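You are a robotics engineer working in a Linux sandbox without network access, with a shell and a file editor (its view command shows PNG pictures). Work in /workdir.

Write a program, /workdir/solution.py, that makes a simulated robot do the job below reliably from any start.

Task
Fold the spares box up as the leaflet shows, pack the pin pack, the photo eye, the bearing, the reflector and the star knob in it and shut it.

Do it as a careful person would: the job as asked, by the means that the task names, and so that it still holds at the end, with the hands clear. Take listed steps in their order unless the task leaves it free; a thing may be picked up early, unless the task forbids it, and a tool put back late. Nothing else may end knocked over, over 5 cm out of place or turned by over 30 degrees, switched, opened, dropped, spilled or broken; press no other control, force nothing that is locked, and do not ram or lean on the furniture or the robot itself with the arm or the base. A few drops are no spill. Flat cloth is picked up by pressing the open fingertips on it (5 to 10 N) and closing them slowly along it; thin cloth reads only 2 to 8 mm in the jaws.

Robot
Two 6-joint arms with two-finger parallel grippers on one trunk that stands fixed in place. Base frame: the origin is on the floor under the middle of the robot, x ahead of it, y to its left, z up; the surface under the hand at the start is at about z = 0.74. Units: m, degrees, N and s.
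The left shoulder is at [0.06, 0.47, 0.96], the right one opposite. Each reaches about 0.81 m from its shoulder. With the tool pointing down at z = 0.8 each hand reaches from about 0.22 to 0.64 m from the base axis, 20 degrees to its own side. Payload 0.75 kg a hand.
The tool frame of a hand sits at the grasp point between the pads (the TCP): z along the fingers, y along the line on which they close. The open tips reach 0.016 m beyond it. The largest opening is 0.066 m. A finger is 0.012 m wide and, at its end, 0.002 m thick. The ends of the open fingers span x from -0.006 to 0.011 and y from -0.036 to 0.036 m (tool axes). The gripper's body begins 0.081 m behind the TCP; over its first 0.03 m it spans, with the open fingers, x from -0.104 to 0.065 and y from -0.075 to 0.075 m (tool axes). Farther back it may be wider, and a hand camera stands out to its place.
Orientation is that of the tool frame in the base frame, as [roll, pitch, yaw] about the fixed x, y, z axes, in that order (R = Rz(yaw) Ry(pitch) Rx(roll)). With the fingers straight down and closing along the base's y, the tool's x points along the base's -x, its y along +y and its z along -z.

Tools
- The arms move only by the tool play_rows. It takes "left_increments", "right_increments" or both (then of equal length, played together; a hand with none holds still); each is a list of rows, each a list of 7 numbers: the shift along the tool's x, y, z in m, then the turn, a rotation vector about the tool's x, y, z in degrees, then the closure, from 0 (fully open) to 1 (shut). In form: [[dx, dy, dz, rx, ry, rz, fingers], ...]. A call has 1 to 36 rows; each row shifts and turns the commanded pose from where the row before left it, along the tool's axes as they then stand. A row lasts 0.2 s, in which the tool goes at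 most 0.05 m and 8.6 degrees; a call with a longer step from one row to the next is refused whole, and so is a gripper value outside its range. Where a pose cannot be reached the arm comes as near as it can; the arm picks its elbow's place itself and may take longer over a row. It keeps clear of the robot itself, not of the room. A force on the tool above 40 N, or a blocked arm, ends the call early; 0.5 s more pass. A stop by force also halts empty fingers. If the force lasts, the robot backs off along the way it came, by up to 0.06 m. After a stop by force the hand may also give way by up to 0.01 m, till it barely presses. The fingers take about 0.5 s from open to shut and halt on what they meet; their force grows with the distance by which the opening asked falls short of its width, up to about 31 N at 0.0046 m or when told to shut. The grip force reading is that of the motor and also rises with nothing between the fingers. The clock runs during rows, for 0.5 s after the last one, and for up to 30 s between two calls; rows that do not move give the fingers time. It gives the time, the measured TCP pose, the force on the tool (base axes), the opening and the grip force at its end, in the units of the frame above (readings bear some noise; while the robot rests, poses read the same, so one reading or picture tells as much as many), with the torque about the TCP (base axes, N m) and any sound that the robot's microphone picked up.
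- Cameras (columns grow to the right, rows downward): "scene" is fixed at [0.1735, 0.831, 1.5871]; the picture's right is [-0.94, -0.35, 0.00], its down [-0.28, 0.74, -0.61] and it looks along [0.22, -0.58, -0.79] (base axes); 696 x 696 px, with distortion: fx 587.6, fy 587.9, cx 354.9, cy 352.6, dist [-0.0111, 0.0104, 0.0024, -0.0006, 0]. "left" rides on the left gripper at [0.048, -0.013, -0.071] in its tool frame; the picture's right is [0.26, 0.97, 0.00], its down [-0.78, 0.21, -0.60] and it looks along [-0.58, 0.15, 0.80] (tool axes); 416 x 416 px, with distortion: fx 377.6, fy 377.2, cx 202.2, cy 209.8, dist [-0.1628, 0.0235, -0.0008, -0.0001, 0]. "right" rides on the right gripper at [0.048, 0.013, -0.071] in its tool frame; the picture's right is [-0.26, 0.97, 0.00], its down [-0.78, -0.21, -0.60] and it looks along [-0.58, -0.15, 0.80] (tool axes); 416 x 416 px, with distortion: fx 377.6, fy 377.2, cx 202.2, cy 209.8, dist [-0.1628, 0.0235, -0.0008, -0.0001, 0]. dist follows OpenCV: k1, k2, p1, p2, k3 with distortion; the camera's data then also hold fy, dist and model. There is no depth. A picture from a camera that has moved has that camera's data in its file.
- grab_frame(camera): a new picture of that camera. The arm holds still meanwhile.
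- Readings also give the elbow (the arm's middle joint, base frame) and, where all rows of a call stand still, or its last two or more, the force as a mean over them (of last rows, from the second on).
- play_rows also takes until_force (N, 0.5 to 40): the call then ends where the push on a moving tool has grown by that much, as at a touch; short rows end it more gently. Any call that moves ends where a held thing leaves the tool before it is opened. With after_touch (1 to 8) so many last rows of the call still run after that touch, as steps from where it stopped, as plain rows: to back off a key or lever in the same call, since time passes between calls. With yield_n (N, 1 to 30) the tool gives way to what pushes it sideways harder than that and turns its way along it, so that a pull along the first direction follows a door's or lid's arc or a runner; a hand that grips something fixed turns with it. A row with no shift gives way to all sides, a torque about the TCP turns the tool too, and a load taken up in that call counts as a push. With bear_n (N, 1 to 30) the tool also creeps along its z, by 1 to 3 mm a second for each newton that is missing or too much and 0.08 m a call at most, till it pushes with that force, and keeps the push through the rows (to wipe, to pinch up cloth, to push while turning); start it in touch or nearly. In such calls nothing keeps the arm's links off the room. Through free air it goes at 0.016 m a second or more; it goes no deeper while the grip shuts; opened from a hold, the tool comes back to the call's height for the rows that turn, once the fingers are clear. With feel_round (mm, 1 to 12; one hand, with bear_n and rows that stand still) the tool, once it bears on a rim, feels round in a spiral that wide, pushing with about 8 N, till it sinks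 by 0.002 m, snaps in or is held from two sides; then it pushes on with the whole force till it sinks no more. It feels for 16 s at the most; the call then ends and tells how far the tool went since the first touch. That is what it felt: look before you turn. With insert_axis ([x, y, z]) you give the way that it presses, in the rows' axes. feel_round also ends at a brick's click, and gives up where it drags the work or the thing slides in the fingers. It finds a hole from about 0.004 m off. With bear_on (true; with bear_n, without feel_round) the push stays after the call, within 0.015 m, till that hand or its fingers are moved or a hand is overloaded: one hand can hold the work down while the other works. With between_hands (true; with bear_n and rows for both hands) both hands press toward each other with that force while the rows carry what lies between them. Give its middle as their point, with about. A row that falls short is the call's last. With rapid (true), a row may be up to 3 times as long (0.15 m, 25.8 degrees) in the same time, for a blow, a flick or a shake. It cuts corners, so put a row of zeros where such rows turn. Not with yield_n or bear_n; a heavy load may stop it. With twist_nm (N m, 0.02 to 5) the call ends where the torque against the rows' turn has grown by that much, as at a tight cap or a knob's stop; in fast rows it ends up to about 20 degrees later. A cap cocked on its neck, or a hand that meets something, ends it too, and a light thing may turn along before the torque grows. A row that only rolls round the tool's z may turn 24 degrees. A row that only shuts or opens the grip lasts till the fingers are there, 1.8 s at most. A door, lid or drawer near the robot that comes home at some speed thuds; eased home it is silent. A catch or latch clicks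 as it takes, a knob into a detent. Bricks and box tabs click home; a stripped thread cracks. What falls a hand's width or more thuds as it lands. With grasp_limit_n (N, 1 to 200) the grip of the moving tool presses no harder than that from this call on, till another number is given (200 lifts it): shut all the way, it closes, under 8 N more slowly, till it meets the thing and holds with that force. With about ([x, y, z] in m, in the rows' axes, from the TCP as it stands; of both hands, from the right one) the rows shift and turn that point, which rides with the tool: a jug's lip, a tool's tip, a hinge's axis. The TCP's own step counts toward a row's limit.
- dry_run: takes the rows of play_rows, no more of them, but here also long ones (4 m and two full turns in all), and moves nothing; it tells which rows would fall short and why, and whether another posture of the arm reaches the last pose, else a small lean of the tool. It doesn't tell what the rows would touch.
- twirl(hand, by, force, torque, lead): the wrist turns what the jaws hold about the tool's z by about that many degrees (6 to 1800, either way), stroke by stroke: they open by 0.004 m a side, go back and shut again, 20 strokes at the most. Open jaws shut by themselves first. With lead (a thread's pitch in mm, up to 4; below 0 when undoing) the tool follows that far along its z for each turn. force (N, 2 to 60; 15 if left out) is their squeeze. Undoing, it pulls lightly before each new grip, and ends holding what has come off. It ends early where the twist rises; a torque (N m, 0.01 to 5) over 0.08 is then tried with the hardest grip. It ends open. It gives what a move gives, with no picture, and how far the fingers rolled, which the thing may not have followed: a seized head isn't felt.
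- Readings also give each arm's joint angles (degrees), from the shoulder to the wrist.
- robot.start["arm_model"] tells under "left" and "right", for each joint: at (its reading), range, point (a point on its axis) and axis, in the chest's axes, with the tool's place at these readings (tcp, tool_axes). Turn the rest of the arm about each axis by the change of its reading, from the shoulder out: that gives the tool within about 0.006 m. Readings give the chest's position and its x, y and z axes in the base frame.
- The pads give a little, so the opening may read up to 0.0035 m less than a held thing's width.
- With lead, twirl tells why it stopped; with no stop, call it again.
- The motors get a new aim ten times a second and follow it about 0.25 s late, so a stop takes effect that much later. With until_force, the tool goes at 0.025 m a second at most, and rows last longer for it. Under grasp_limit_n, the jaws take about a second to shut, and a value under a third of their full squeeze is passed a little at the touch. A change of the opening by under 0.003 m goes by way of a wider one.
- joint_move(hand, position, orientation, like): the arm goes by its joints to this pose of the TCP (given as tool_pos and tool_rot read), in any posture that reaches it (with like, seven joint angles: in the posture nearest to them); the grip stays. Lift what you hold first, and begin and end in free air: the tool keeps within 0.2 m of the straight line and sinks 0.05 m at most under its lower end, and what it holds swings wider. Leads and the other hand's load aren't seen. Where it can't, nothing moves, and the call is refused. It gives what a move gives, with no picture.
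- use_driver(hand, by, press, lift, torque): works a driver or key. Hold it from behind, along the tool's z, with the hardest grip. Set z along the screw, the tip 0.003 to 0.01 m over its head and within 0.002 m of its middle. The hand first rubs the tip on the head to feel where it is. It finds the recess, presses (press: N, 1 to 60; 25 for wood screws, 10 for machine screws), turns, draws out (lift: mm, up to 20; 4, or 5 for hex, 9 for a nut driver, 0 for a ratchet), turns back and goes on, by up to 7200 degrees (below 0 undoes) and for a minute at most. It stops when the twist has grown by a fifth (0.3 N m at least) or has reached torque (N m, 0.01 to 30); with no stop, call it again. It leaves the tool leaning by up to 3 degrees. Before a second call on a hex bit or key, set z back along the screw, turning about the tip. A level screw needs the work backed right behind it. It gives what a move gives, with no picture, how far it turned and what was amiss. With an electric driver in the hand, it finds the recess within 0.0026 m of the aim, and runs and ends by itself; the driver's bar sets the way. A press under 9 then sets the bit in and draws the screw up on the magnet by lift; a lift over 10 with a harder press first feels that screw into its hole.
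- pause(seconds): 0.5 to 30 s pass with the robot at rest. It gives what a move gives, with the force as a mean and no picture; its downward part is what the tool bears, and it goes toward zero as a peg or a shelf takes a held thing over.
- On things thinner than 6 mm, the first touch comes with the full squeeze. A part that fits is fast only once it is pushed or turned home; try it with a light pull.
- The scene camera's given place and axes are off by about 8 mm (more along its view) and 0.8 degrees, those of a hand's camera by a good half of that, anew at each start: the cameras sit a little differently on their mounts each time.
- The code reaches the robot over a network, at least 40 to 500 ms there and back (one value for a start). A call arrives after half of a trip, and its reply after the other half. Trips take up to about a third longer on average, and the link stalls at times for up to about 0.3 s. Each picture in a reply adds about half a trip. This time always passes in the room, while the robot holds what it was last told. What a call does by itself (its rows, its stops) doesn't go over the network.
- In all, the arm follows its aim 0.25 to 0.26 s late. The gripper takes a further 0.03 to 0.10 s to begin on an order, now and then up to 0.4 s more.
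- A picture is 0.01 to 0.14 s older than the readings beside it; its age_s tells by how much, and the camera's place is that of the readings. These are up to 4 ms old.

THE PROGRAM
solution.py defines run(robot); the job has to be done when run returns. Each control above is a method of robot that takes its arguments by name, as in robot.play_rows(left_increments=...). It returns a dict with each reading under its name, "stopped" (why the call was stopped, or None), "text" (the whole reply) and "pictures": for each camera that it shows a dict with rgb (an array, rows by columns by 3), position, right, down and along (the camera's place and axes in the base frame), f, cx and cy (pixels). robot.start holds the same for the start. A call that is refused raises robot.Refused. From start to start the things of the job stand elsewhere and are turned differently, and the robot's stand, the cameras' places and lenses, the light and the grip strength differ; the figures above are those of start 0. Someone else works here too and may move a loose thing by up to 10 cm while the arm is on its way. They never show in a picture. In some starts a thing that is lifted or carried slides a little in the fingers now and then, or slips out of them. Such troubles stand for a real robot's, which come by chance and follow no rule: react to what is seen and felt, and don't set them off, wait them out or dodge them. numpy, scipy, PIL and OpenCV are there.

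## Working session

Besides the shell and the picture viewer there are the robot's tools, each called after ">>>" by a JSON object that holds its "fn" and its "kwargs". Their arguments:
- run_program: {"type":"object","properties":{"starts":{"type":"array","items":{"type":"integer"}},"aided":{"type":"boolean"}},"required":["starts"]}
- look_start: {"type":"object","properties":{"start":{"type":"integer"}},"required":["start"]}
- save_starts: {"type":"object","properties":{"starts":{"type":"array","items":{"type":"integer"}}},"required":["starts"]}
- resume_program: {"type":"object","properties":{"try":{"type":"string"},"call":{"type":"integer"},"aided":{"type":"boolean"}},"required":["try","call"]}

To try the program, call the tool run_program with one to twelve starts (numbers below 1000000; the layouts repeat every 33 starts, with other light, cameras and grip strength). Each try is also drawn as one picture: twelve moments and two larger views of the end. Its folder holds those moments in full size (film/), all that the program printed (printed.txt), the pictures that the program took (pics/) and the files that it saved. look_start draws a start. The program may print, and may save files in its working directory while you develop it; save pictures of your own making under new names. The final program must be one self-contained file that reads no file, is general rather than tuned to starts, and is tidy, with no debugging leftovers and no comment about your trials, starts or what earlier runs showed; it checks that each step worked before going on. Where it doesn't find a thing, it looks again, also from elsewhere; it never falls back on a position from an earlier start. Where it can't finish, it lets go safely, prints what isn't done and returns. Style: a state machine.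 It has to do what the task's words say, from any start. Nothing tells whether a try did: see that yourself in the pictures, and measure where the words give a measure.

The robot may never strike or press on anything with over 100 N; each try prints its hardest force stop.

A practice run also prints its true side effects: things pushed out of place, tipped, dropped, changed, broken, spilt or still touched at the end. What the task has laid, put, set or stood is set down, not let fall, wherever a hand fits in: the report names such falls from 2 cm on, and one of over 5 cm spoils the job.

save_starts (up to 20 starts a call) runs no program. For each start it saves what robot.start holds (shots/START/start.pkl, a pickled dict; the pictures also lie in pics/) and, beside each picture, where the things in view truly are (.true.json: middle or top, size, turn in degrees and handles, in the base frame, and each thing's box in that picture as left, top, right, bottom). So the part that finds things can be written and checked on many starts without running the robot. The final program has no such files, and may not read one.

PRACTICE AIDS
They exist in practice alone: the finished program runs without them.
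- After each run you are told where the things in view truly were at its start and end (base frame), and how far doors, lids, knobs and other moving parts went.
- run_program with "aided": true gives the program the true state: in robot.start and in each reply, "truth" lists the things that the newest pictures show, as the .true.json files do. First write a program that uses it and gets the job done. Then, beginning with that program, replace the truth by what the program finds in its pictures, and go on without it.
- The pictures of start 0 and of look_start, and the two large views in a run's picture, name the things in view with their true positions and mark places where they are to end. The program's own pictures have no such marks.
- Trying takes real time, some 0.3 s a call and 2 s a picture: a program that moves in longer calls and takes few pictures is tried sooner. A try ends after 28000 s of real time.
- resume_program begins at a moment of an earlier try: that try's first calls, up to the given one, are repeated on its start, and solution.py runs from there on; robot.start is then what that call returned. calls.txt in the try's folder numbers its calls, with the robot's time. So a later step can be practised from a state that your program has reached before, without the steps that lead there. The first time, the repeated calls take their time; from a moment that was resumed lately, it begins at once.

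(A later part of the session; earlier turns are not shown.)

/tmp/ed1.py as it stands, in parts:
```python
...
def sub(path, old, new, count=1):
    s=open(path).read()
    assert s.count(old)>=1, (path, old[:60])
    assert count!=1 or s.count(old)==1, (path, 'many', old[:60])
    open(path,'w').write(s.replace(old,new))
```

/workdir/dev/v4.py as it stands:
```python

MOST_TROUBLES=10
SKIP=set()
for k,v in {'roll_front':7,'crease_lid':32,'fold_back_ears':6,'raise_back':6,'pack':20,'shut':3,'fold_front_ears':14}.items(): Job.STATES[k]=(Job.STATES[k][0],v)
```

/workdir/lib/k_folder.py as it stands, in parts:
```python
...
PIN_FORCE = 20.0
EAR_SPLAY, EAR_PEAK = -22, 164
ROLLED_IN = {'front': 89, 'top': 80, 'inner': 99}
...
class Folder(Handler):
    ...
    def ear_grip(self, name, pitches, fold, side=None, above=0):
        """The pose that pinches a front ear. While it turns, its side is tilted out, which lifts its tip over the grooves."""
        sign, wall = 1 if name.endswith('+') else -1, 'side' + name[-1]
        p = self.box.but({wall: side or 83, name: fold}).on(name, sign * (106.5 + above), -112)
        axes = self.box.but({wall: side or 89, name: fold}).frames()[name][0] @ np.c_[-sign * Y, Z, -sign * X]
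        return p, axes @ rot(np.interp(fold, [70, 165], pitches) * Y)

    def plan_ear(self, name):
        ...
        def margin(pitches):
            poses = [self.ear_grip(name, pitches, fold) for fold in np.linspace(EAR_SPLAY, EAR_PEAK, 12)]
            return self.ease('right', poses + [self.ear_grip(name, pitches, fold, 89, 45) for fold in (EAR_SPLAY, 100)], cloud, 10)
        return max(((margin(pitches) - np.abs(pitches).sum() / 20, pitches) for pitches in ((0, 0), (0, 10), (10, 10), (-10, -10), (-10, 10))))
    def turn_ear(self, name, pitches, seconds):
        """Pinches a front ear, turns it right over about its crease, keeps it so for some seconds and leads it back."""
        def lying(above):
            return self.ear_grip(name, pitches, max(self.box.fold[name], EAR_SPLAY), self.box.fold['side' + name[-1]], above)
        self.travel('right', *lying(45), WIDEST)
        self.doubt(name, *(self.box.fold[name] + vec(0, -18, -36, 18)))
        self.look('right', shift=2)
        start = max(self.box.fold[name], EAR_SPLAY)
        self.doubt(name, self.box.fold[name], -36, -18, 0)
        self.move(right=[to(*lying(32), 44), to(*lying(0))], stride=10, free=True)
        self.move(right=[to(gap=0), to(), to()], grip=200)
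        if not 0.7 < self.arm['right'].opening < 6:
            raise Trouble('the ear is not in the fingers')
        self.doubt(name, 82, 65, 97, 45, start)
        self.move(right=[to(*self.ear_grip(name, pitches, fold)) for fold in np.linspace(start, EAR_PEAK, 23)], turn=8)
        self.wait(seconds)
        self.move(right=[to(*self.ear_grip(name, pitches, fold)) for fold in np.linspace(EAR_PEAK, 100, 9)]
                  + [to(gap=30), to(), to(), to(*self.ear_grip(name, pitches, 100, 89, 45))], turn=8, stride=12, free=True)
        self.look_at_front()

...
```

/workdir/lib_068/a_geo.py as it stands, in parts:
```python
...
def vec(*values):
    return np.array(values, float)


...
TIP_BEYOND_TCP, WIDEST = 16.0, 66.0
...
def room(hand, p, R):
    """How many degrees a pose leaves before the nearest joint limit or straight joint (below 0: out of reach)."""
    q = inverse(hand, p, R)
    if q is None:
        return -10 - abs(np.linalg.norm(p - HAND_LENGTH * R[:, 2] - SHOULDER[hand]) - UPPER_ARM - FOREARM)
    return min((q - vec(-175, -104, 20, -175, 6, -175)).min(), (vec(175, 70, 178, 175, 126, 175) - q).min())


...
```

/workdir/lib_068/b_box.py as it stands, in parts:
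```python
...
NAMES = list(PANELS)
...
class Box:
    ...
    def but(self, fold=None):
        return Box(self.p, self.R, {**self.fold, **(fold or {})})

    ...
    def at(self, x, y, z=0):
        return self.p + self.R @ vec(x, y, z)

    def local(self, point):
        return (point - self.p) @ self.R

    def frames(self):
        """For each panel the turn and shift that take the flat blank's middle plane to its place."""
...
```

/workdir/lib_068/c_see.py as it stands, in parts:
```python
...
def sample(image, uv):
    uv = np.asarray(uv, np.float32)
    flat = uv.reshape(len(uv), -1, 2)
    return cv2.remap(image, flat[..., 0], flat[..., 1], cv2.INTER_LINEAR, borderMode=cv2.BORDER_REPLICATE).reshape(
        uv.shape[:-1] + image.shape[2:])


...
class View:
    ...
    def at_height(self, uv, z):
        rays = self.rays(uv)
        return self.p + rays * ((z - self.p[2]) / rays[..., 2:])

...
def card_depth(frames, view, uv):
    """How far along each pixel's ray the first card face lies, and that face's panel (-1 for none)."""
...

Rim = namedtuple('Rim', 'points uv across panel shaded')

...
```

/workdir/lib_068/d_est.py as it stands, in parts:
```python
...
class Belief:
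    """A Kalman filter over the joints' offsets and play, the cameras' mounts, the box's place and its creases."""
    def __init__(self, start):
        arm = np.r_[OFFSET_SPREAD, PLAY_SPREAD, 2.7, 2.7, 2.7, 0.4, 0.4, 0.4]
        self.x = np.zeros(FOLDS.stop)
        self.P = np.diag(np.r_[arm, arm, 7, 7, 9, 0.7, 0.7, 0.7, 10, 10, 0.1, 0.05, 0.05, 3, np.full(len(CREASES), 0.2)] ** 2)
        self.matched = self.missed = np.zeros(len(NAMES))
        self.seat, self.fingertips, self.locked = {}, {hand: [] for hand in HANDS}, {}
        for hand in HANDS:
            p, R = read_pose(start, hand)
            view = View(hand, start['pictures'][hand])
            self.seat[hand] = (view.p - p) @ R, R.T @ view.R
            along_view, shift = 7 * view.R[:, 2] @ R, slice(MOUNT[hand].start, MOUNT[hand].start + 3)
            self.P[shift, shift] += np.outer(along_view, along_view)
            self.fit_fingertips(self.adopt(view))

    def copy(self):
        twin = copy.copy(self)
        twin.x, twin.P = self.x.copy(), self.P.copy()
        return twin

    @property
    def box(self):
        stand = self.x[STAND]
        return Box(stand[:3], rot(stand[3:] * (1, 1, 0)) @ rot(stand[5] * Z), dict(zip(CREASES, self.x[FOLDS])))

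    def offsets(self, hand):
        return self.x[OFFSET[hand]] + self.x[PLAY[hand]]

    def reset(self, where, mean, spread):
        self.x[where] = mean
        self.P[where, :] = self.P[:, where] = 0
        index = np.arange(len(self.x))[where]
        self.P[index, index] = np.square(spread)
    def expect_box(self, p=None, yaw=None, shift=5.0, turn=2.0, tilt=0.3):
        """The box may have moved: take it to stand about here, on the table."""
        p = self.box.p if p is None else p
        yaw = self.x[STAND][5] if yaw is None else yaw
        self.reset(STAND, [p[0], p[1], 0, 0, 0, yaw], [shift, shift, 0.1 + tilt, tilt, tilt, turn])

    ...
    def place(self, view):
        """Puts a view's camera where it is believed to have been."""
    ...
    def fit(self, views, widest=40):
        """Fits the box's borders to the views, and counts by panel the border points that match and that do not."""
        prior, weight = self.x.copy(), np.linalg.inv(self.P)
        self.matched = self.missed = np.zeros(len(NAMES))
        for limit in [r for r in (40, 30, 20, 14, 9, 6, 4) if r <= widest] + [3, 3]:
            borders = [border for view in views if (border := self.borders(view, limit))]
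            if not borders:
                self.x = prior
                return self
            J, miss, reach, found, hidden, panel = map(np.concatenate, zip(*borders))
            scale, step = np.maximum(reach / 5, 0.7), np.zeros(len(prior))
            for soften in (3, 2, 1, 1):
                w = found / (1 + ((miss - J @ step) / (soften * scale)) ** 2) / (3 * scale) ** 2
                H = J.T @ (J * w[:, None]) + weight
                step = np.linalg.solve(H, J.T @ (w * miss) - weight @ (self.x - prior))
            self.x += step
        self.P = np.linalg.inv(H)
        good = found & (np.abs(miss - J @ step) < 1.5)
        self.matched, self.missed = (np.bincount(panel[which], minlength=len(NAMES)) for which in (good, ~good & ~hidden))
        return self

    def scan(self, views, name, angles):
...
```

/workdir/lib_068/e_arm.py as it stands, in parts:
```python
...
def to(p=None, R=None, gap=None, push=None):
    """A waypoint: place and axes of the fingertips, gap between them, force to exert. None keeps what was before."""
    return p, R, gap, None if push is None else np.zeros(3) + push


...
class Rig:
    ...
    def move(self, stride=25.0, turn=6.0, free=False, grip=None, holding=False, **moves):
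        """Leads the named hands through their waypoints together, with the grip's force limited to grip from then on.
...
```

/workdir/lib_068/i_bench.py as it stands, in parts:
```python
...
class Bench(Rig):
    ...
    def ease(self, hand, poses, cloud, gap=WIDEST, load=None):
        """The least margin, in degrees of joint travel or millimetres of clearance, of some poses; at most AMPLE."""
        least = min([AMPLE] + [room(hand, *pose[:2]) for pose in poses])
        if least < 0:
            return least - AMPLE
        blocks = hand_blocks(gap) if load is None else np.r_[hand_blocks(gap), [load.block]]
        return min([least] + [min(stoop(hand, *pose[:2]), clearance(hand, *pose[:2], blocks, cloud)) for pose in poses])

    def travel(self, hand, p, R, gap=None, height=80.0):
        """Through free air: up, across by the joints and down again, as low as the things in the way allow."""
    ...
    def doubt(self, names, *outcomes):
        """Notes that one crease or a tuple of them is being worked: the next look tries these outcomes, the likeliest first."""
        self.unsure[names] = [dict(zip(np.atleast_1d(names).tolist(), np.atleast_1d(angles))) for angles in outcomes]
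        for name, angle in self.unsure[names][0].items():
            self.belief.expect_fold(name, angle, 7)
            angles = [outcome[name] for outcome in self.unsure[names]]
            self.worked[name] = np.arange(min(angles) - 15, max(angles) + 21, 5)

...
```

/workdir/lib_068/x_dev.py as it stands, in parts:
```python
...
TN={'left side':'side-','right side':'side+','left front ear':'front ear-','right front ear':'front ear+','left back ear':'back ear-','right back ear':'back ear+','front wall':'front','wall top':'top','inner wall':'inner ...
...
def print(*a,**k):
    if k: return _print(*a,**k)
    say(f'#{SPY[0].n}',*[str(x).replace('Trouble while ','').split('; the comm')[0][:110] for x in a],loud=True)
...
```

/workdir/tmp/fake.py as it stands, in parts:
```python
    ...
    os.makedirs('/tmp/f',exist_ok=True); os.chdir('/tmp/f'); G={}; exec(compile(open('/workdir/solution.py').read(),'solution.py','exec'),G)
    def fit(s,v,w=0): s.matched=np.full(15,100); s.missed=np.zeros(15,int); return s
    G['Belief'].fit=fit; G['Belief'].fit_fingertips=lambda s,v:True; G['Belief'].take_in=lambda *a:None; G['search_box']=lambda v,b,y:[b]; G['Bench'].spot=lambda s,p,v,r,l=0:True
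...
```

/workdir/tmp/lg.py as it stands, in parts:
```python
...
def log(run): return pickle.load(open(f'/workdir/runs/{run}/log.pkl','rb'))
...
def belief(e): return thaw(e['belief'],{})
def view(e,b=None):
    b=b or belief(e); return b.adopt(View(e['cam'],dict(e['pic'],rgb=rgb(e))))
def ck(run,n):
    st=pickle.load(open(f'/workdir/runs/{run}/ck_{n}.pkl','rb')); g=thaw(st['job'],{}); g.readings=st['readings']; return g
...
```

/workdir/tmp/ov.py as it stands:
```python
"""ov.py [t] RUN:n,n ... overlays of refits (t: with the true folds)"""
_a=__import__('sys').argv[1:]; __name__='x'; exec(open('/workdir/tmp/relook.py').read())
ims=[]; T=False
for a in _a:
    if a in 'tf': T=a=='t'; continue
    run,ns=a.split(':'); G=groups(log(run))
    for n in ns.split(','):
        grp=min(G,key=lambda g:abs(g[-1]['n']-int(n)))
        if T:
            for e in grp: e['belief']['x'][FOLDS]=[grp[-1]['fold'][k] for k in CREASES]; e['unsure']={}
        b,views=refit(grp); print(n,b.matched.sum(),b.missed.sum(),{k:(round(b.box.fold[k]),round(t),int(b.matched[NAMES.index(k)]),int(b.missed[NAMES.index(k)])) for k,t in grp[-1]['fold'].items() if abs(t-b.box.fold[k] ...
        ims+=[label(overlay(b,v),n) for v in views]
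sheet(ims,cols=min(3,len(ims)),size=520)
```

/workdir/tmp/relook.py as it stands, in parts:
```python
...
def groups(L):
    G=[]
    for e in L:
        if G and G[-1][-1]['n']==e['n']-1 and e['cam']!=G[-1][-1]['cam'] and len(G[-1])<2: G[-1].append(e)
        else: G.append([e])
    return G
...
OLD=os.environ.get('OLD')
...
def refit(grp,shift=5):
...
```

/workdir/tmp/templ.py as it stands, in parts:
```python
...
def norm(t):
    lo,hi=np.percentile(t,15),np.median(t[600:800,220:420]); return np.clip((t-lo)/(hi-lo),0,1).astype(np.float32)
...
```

```bash
cd /workdir && cat > /tmp/e.py <<'E'
exec(open('/tmp/ed1.py').read())
K='/workdir/lib/k_folder.py'
sub(K,"EAR_SPLAY, EAR_PEAK = -22, 164","EAR_START, EAR_PEAK = -10, 164")
sub(K,"np.linspace(EAR_SPLAY, EAR_PEAK, 12)","np.linspace(EAR_START, EAR_PEAK, 12)")
sub(K,"for fold in (EAR_SPLAY, 100)]","for fold in (EAR_START, 100)]")
sub(K,"max(self.box.fold[name], EAR_SPLAY), self.box.fold","self.box.fold[name], self.box.fold")
sub(K,"start = max(self.box.fold[name], EAR_SPLAY)","start = max(self.box.fold[name], EAR_START)")
sub(K,"axes = self.box.but({wall: side or 89, name: fold})","axes = self.box.but({wall: side or 89, name: max(fold, EAR_START)})")
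sub(K,"""        self.doubt(name, self.box.fold[name], -36, -18, 0)
        self.move(right=[to(*lying(32), 44), to(*lying(0))], stride=10, free=True)
        self.move(right=[to(gap=0), to(), to()], grip=200)
""","""        self.doubt(name, self.box.fold[name], -36, -18, 0)
        self.move(right=[to(*lying(self.box.fold[name], 32), 44), to(*lying(self.box.fold[name], 0))], stride=10, free=True)
        self.move(right=[to(*lying(start, 0), 0), to(), to()], grip=200)
""")
sub(K,"""        def lying(above):
            return self.ear_grip(name, pitches, self.box.fold[name], self.box.fold['side' + name[-1]], above)
        self.travel('right', *lying(45), WIDEST)
""","""        def lying(fold, above):
            return self.ear_grip(name, pitches, fold, self.box.fold['side' + name[-1]], above)
        self.travel('right', *lying(max(self.box.fold[name], EAR_START), 45), WIDEST)
""")
E
python /tmp/e.py; sed -n '/def ear_grip/,/def look_at_front/p' lib/k_folder.py; cat > tmp/q3.py <<'E'
exec(open('/workdir/tmp/lg.py').read())
g=ck('068_start52',195)
for x in (356,388,408,430,448):
  for yaw in (-5,0,5):
    g.belief.expect_box(vec(x,2-0.85*(max(x-20,388)-388),0),yaw)
    print(x,yaw,[[round(min(room('right',*g.ear_grip(n,(0,0),f,90,a)) for a in (0,32)),1) for f in (-10,-25,-40)] for n in('front ear-','front ear+')])
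E
python tmp/q3.py | sed 's/np.float64//g'
```

```text
    def ear_grip(self, name, pitches, fold, side=None, above=0):
        """The pose that pinches a front ear. While it turns, its side is tilted out, which lifts its tip over the grooves."""
        sign, wall = 1 if name.endswith('+') else -1, 'side' + name[-1]
        p = self.box.but({wall: side or 83, name: fold}).on(name, sign * (106.5 + above), -112)
        axes = self.box.but({wall: side or 89, name: max(fold, EAR_START)}).frames()[name][0] @ np.c_[-sign * Y, Z, -sign * X]
        return p, axes @ rot(np.interp(fold, [70, 165], pitches) * Y)

    def plan_ear(self, name):
        """The hand's pitch at the start and the end of a front ear's turn, with the margin that this leaves."""
        cloud = self.obstacles('right', box=False)

        def margin(pitches):
            poses = [self.ear_grip(name, pitches, fold) for fold in np.linspace(EAR_START, EAR_PEAK, 12)]
            return self.ease('right', poses + [self.ear_grip(name, pitches, fold, 89, 45) for fold in (EAR_START, 100)], cloud, 10)
        return max(((margin(pitches) - np.abs(pitches).sum() / 20, pitches) for pitches in ((0, 0), (0, 10), (10, 10), (-10, -10), (-10, 10))))

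    def turn_ear(self, name, pitches, seconds):
        """Pinches a front ear, turns it right over about its crease, keeps it so for some seconds and leads it back."""
        def lying(fold, above):
            return self.ear_grip(name, pitches, fold, self.box.fold['side' + name[-1]], above)
        self.travel('right', *lying(max(self.box.fold[name], EAR_START), 45), WIDEST)
        self.doubt(name, *(self.box.fold[name] + vec(0, -18, -36, 18)))
        self.look('right', shift=2)
        start = max(self.box.fold[name], EAR_START)
        self.doubt(name, self.box.fold[name], -36, -18, 0)
        self.move(right=[to(*lying(self.box.fold[name], 32), 44), to(*lying(self.box.fold[name], 0))], stride=10, free=True)
        self.move(right=[to(*lying(start, 0), 0), to(), to()], grip=200)
        if not 0.7 < self.arm['right'].opening < 6:
            raise Trouble('the ear is not in the fingers')
        self.doubt(name, 82, 65, 97, 45, start)
        self.move(right=[to(*self.ear_grip(name, pitches, fold)) for fold in np.linspace(start, EAR_PEAK, 23)], turn=8)
        self.wait(seconds)
        self.move(right=[to(*self.ear_grip(name, pitches, fold)) for fold in np.linspace(EAR_PEAK, 100, 9)]
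                  + [to(gap=30), to(), to(), to(*self.ear_grip(name, pitches, 100, 89, 45))], turn=8, stride=12, free=True)
        self.look_at_front()

    def look_at_front(self, **options):
356 -5 [[(7.7), (6.4), (5.2)], [(24.1), (22.6), (20.8)]]
356 0 [[(14.4), (13.1), (11.8)], [(21.8), (20.0), (18.0)]]
356 5 [[(21.2), (19.9), (18.6)], [(19.2), (17.2), (15.0)]]
388 -5 [[(11.5), (10.2), (9.0)], [(19.5), (17.6), (15.5)]]
388 0 [[(18.1), (16.9), (15.7)], [(16.6), (14.5), (12.0)]]
388 5 [[(24.8), (23.6), (22.4)], [(13.5), (10.9), (7.8)]]
408 -5 [[(13.7), (12.5), (11.3)], [(16.0), (13.9), (11.3)]]
408 0 [[(20.3), (19.1), (17.9)], [(12.7), (10.2), (6.9)]]
408 5 [[(26.9), (25.8), (24.6)], [(8.9), (5.4), (0.4)]]
430 -5 [[(17.4), (16.2), (15.0)], [(14.5), (12.2), (9.4)]]
430 0 [[(24.0), (22.9), (21.7)], [(11.0), (8.1), (4.3)]]
430 5 [[(30.7), (29.6), (28.4)], [(6.7), (2.5), (-12.5)]]
448 -5 [[(20.5), (19.3), (18.1)], [(13.0), (10.4), (7.2)]]
448 0 [[(27.1), (26.0), (24.8)], [(9.2), (5.8), (1.0)]]
448 5 [[(33.8), (32.7), (31.5)], [(4.3), (-2.1), (-18.3)]]
```

```bash
cd /workdir && cat > /tmp/e.py <<'E'
exec(open('/tmp/ed1.py').read())
K='/workdir/lib/k_folder.py'
sub(K,"""            return self.ease('right', poses + [self.ear_grip(name, pitches, fold, 89, 45) for fold in (EAR_START, 100)], cloud, 10)
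""","""            poses += [self.ear_grip(name, pitches, fold, 89, above) for fold, above in ((EAR_START, 45), (self.box.fold[name], 0), (100, 45))]
            return self.ease('right', poses, cloud, 10)
""")
E
python /tmp/e.py; cat > tmp/t_stray.py <<'E'
"""compares fold errors of refits with and without the stray-card term"""
_a=__import__('sys').argv[1:]; __name__='x'; exec(open('/workdir/tmp/relook.py').read())
W=[0]
def stray(b,views):
    total=0
    for v in views:
        b.place(v)
        uv=np.stack(np.meshgrid(*[np.arange(0,v.size,4)]*2),-1)+1.5
        if not hasattr(v,'card'):
            ground=v.at_height(uv,20)
            size=np.minimum(np.linalg.norm(ground-v.p,axis=-1),1200)*4/v.focal[0]
            v.card=(sample(v.tan,uv)>0.1)*(sample(v.hidden,uv)<0.5)*(np.linalg.norm(b.box.local(ground)-(0,60,0),axis=-1)<300)*size**2
        idx=v.card>0
        out=np.zeros(idx.shape,np.uint8); out[idx]=card_depth(b.box.frames(),v,uv[idx])[1]<0
        out=cv2.morphologyEx(out,cv2.MORPH_OPEN,np.ones((2,2) if v.camera=='scene' else (4,4),np.uint8))
        total+=(out*v.card).sum()
    return total
_fit=Belief.fit
def fit(s,views,widest=40):
    _fit(s,views,widest); s.stray=stray(s,views) if W[0] else 0; return s
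Belief.fit=fit; Belief.merit=property(lambda s:s.matched.sum()-s.missed.sum()-s.stray*W[0])
for run in _a:
    L=log(run); n=0
    for grp in groups(L):
        e=grp[-1]
        if e['n']<19 or not grp[0]['unsure']: continue
        seen={TN[k[11:]] for x in grp for k in x['truth'] if k[11:] in TN}; res=[]; n+=1
        for w in (0,1/30):
            W[0]=w; b,views=refit(copy.deepcopy(grp))
            res.append(' '.join(f"{k}={b.box.fold[k]:.0f}({a:.0f})" for k,a in e['fold'].items() if abs(a-b.box.fold[k])>8 and k in seen))
        if res[0]!=res[1]: print(run[-7:],e['n'],e['tag'],f'{b.stray:.0f}',' OLD:',res[0],' NEW:',res[1],flush=True)
    print(run,n,'looks')
E
export OMP_NUM_THREADS=1 OPENBLAS_NUM_THREADS=1; time (cd runs; ls -d 068* | xargs -P2 -n6 python ../tmp/t_stray.py) | cut -c1-220
```

```text
068_start51 34 looks
068_start52 37 looks
068_start54 34 looks
068_start55 38 looks
start56 286 fold_back_ears 0  OLD: back ear+=-1(-18)  NEW: 
068_start56 34 looks
start57 181 fold_sides 6614  OLD: front ear-=0(-30)  NEW: 
068_start60 40 looks
068_start61 38 looks
068_start64 36 looks
068_start70 32 looks
068_start74 31 looks
068_start79 31 looks
068_start57 31 looks
real	6m33.841s
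user	12m52.856s
sys	0m0.604s
```

```bash
cd /workdir && sed -e "s/if res\[0\]!=res\[1\]:/if res[0] or res[1]:/" -e "s/if e\['n'\]<19 or not grp\[0\]\['unsure'\]: continue/if e['n']<70 or e['n']>320 or not grp[0]['unsure']: continue/" tmp/t_stray.py > tmp/q3.py; OMP_NUM_THREADS=1 python tmp/q3.py 068_start52 | cut -c1-200
```

```text
start52 98 fold_sides 0  OLD: front ear-=0(-32)  NEW: front ear-=0(-32)
start52 119 fold_sides 0  OLD: front ear-=-0(-32)  NEW: front ear-=-0(-32)
start52 130 fold_sides 0  OLD: front ear-=-0(-32)  NEW: front ear-=-0(-32)
start52 226 fold_front_ears 519  OLD: side-=92(80) front ear-=10(-29)  NEW: side-=92(80) front ear-=10(-29)
start52 242 fold_front_ears 0  OLD: side-=93(80) front ear-=8(-30)  NEW: side-=93(80) front ear-=8(-30)
start52 258 fold_front_ears 615  OLD: side-=94(81) front ear-=65(-30) back ear-=-41(-32)  NEW: side-=94(81) front ear-=65(-30) back ear-=-41(-32)
start52 274 fold_front_ears 615  OLD: side-=94(81) front ear-=45(-30) back ear-=-41(-32)  NEW: side-=94(81) front ear-=45(-30) back ear-=-41(-32)
start52 289 fold_front_ears 756  OLD: side-=94(82) front ear-=72(-30) back ear-=-41(-32)  NEW: side-=94(82) front ear-=72(-30) back ear-=-41(-32)
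start52 300 fold_front_ears 507  OLD: side-=94(82) front ear-=82(-30) back ear-=-40(-32)  NEW: side-=94(82) front ear-=82(-30) back ear-=-40(-32)
start52 316 fold_front_ears 507  OLD: side-=94(82) front ear-=82(-30)  NEW: side-=94(82) front ear-=82(-30)
068_start52 12 looks
```

```bash
cd /workdir && cat > /tmp/e.py <<'E'
exec(open('/tmp/ed1.py').read())
C,D='/workdir/lib/c_see.py','/workdir/lib/d_est.py'
sub(C,'''Rim = namedtuple(''','''def stray_card(box, view):
    """The area of card that shows near the box but outside it."""
    uv = np.stack(np.meshgrid(*[np.arange(0, view.size, 4)] * 2), -1) + 1.5
    ground = view.at_height(uv, 20)
    stray = (sample(view.tan, uv) > 0.1) & (sample(view.hidden, uv) < 0.5) & (np.linalg.norm(ground - box.at(0, 60), axis=2) < 300)
    stray[stray.copy()] = card_depth(box.frames(), view, uv[stray])[1] < 0
    patches = cv2.morphologyEx(stray.astype(np.uint8), cv2.MORPH_OPEN, np.ones([2 if view.camera == 'scene' else 4] * 2, np.uint8))
    return (patches * (4 * np.linalg.norm(ground - view.p, axis=2) / view.focal[0]) ** 2).sum()


Rim = namedtuple(''')
sub(D,'''    @property
    def merit(self):
        return self.matched.sum() - self.missed.sum()

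''','')
sub(D,"""        self.matched = self.missed = np.zeros(len(NAMES))
        self.seat,""","""        self.matched, self.missed, self.merit = np.zeros(len(NAMES)), np.zeros(len(NAMES)), 0
        self.seat,""")
sub(D,"""        self.matched = self.missed = np.zeros(len(NAMES))
        for limit""","""        self.matched, self.missed, self.merit = np.zeros(len(NAMES)), np.zeros(len(NAMES)), -np.inf
        for limit""")
sub(D,"""for which in (good, ~good & ~hidden))
""","""for which in (good, ~good & ~hidden))
        self.merit = self.matched.sum() - self.missed.sum() - sum(stray_card(self.box, view) for view in views) / 30
""")
sub('/workdir/tmp/fake.py',"s.missed=np.zeros(15,int); return s","s.missed=np.zeros(15,int); s.merit=0; return s")
E
python /tmp/e.py; ./mk -e dev/v4.py; export OMP_NUM_THREADS=1; python tmp/relook.py 068_start57 170 240 | cut -c1-200; python tmp/relook.py 068_start64 560 640 | cut -c1-200; tmp/fall | cut -c1-200 | grep -v "drag . END"
```

```text
start57 170 l+s 570/40 0.8s 
start57 172 l 159/12 0.1s 
start57 181 l+s 594/115 2.3s 
start57 184 r 0.0/0.0 0.0s front ear-=0(-30,was 0; 0.0/0.0)
start57 195 r 137/30 0.1s front ear-=0(-30,was 0; 0/0)
start57 206 r 106/21 0.1s front ear-=0(-30,was 0; 0/0)
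start57 218 l 189/74 0.1s front ear-=-2(-30,was 0; 6/53)
start57 224 l+s 532/103 0.2s front ear-=-4(-30,was -4; 5/48)
start57 227 l+s 443/56 0.2s front ear-=-4(-30,was -4; 8/22)
start57 232 r+s 328/39 0.2s front ear-=-4(-30,was -4; 0/29)
start57 240 r+s 537/32 1.7s 
start64 563 r+s 298/159 0.2s 
start64 570 r 105/22 0.1s 
start64 572 r 0.0/0.0 0.0s flap=42(48,was 42; 0.0/0.0)
start64 579 r+s 234/143 0.2s 
start64 586 r 86/21 0.1s 
start64 588 r 72/0 0.1s 
start64 595 r+s 216/141 0.2s 
start64 602 r 71/42 0.1s 
start64 605 r+s 257/164 0.2s back ear-=106(100,was 105; 15/13)
start64 613 r+s 177/18 1.2s lid=56(50,was 52; 30/2)
start64 629 r+s 361/15 2.2s lid=87(94,was 93; 93/0) flap=70(86,was 86; 0/0)
27 rows 3309 pics 134 shifts 5 carry 1 drag 0 folding in the front ears: there is no way to move the pin pack | END #647 t=662 
```

```bash
cd /workdir && for f in runs/068*/log.txt runs/067_start{35,39,42,45}/log.txt; do echo $f $(grep " look " $f | tail -1 | cut -c1-150); done; python tmp/ov.py 068_start64:629 068_start54:585
```

```text
runs/068_start51/log.txt #567 look r+s 331/44 err[ 1.6 -3.5] -0.3 ->back=89 ->lid=93 ->flap=86
runs/068_start52/log.txt #650 look r+s 305/13 err[4.5 3.5] 0.8 front ear-=90(-69) ->back=92 ->lid=93 ->flap=86
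runs/068_start54/log.txt #585 look r+s 348/45 err[ 3. -4.2] -0.2 flap=70(88) ->back=90 ->lid=89 ->flap=70
runs/068_start55/log.txt #630 look r+s 434/6 err[ 3.2 -1.3] 0.1 back ear+=102(99) ->back=92 ->lid=93 ->flap=86
runs/068_start56/log.txt #551 look r+s 271/1 err[2.8 0.1] 0.1 ->back=90 ->lid=93 ->flap=86
runs/068_start57/log.txt #574 look r+s 263/11 err[ 0.5 -0.7] -0.5 back ear-=100(95) ->back=91 ->lid=93 ->flap=86
runs/068_start60/log.txt #667 look r+s 328/9 err[1.2 1.6] 0.3 ->back=91 ->lid=93 ->flap=86
runs/068_start61/log.txt #651 look r+s 449/30 err[3.1 0.9] -0.3 ->back=91 ->lid=93 ->flap=86
runs/068_start64/log.txt #629 look r+s 360/16 err[-2.6 0.9] 0.3 back=92(88) lid=87(94) flap=70(86) ->back=92 ->lid=87 ->flap=70
runs/068_start70/log.txt #536 look r+s 327/0 err[-5.7 -1.2] -0.2 ->back=92 ->lid=93 ->flap=86
runs/068_start74/log.txt #582 look r+s 209/3 err[ 4. -6.3] -0.2 back ear-=104(99) ->back=91 ->lid=93 ->flap=86
runs/068_start79/log.txt #553 look r+s 313/65 err[ 8.4 -4.1] -0.5 back=92(88) back ear+=99(93) back ear-=104(98) ->back=92 ->lid=93 ->flap=86
runs/067_start35/log.txt #628 look r+s 209/41 err[-6. -6.9] -1.1 ->back=86 ->lid=93 ->flap=86
runs/067_start39/log.txt #697 look r+s 225/89 err[ 1.7 -1.6] -0.3 top=89(81) flap=66(86) side-=85(90) front ear-=83(90) ->back=86 ->lid=95 ->flap=66
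runs/067_start42/log.txt #588 look r+s 259/17 err[ 1.7 -0.1] -0.5 lid=82(94) flap=70(86) side-=84(91) front ear-=84(90) wing-=81(97) ->back=96 ->lid=82 ->flap=70
runs/067_start45/log.txt #730 look r+s 348/18 err[ 4.2 -4.1] -0.1 lid=123(94) front ear-=84(90) ->back=85 ->lid=123 ->flap=86
629 361 15 {'back': (92, 88, 72, 3), 'lid': (87, 94, 93, 0), 'flap': (70, 86, 0, 0), 'back ear-': (106, 101, 0, 1)}
585 349 45 {'flap': (70, 88, 0, 1)}
```

View /workdir/tmp/m.png

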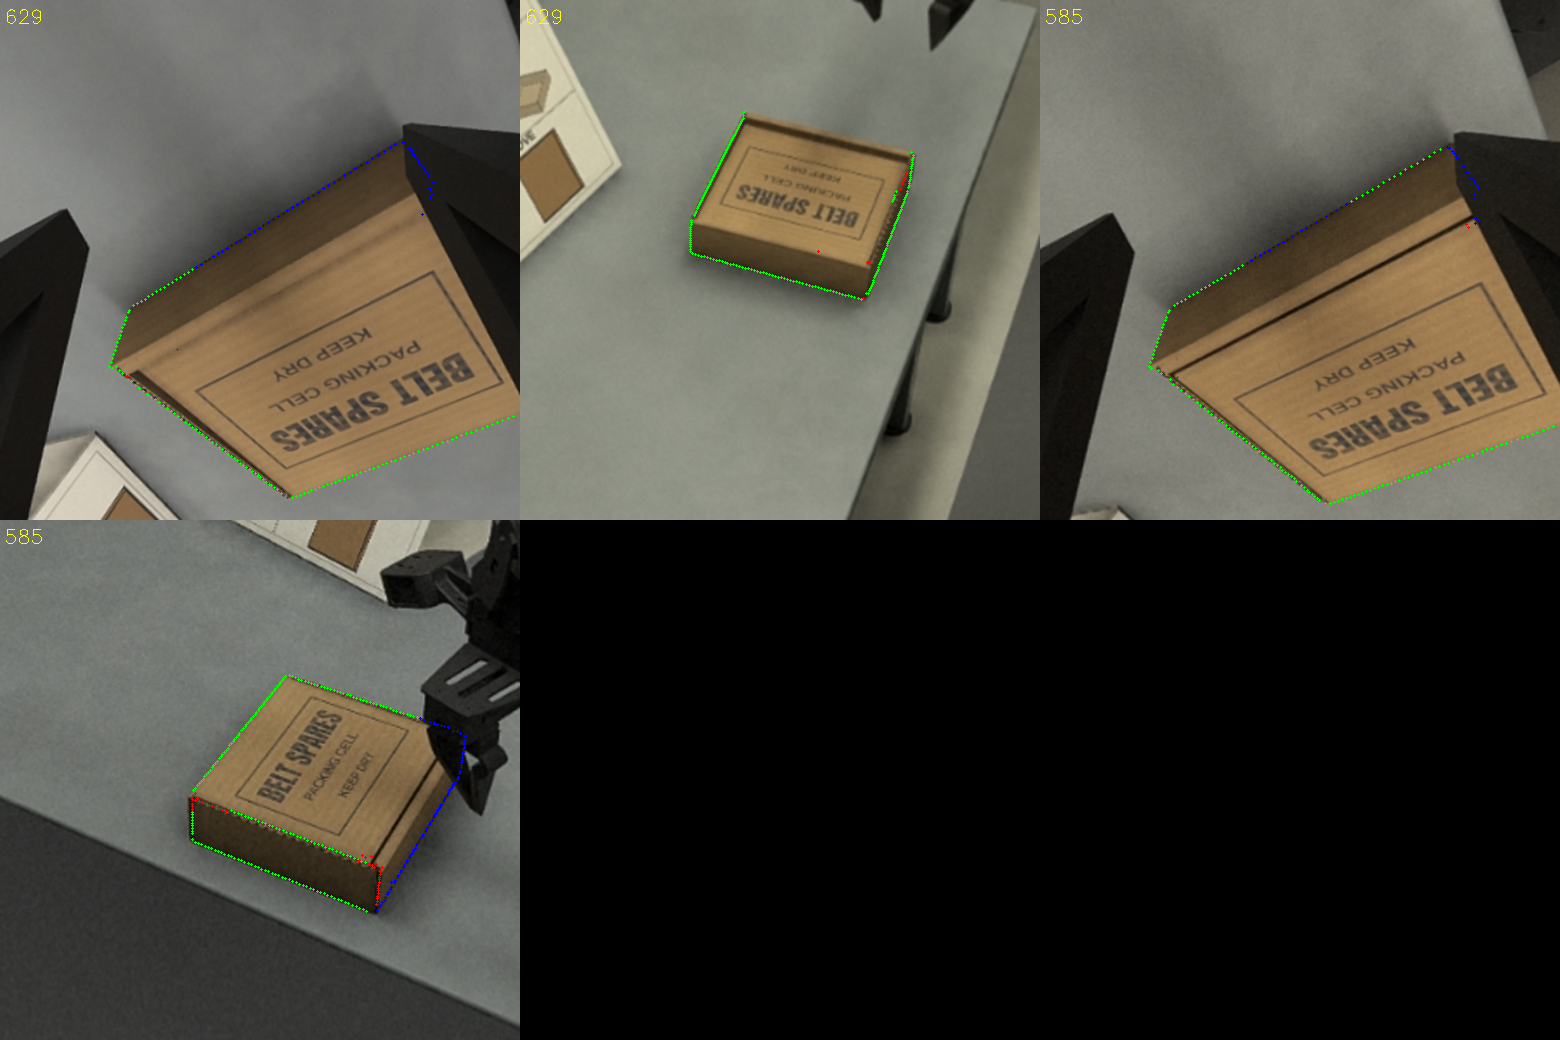

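```bash
cd /workdir; ls; wc -l lib/*.py; cat mk; cat dev/v4.py; ls runs | tail -30
```

```text
__pycache__
dev
lib
lib_062
lib_063
lib_065
lib_066
lib_067
lib_068
lib_old
mk
pics
runs
shots
solution.py
start0
tmp
   158 lib/a_geo.py
    84 lib/b_box.py
   202 lib/c_see.py
   209 lib/d_est.py
   230 lib/e_arm.py
    62 lib/f_fold.py
   100 lib/g_find.py
   126 lib/h_parts.py
   248 lib/i_bench.py
   271 lib/j_handle.py
   348 lib/k_folder.py
   310 lib/l_job.py
   119 lib/x_dev.py
  2467 total
#!/bin/bash
# mk [-s STOPSTATE] [-r NNN_startS/ck_N] [-e dev/eX.py] | mk final
cd /workdir
if [ "$1" = final ]; then cat lib/[a-w]_*.py > solution.py; python -c "import ast;ast.parse(open('solution.py').read())"; exit; fi
S=None; R=; E=/dev/null
while getopts "s:r:e:" o; do case $o in s) S="'$OPTARG'";; r) R=$OPTARG;; e) E=$OPTARG;; esac; done
cat lib/[a-w]_*.py lib/x_dev.py $E > solution.py; echo "STOP=$S" >> solution.py
if [ -n "$R" ]; then echo "RESUME='$(for r in ${R//,/ }; do base64 -w0 runs/$r.pkl; echo -n ' '; done)'" >> solution.py; else echo "RESUME=None" >> solution.py; fi
python -c "import ast;ast.parse(open('solution.py').read())"

MOST_TROUBLES=10
SKIP=set()
for k,v in {'roll_front':7,'crease_lid':32,'fold_back_ears':6,'raise_back':6,'pack':20,'shut':3,'fold_front_ears':14}.items(): Job.STATES[k]=(Job.STATES[k][0],v)
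066_start32
066_start33
066_start34
066_start38
066_start48
066_start49
067_start35
067_start36
067_start37
067_start39
067_start40
067_start41
067_start42
067_start43
067_start44
067_start45
067_start46
067_start47
068_start51
068_start52
068_start54
068_start55
068_start56
068_start57
068_start60
068_start61
068_start64
068_start70
068_start74
068_start79
```

```bash
cd /workdir; ./mk -e dev/v4.py; rm -rf lib_069; cp -r lib lib_069; wc -l solution.py; df -h . | tail -1
```

```text
2473 solution.py
/dev/vda        252G   11G   71G  13% /
```

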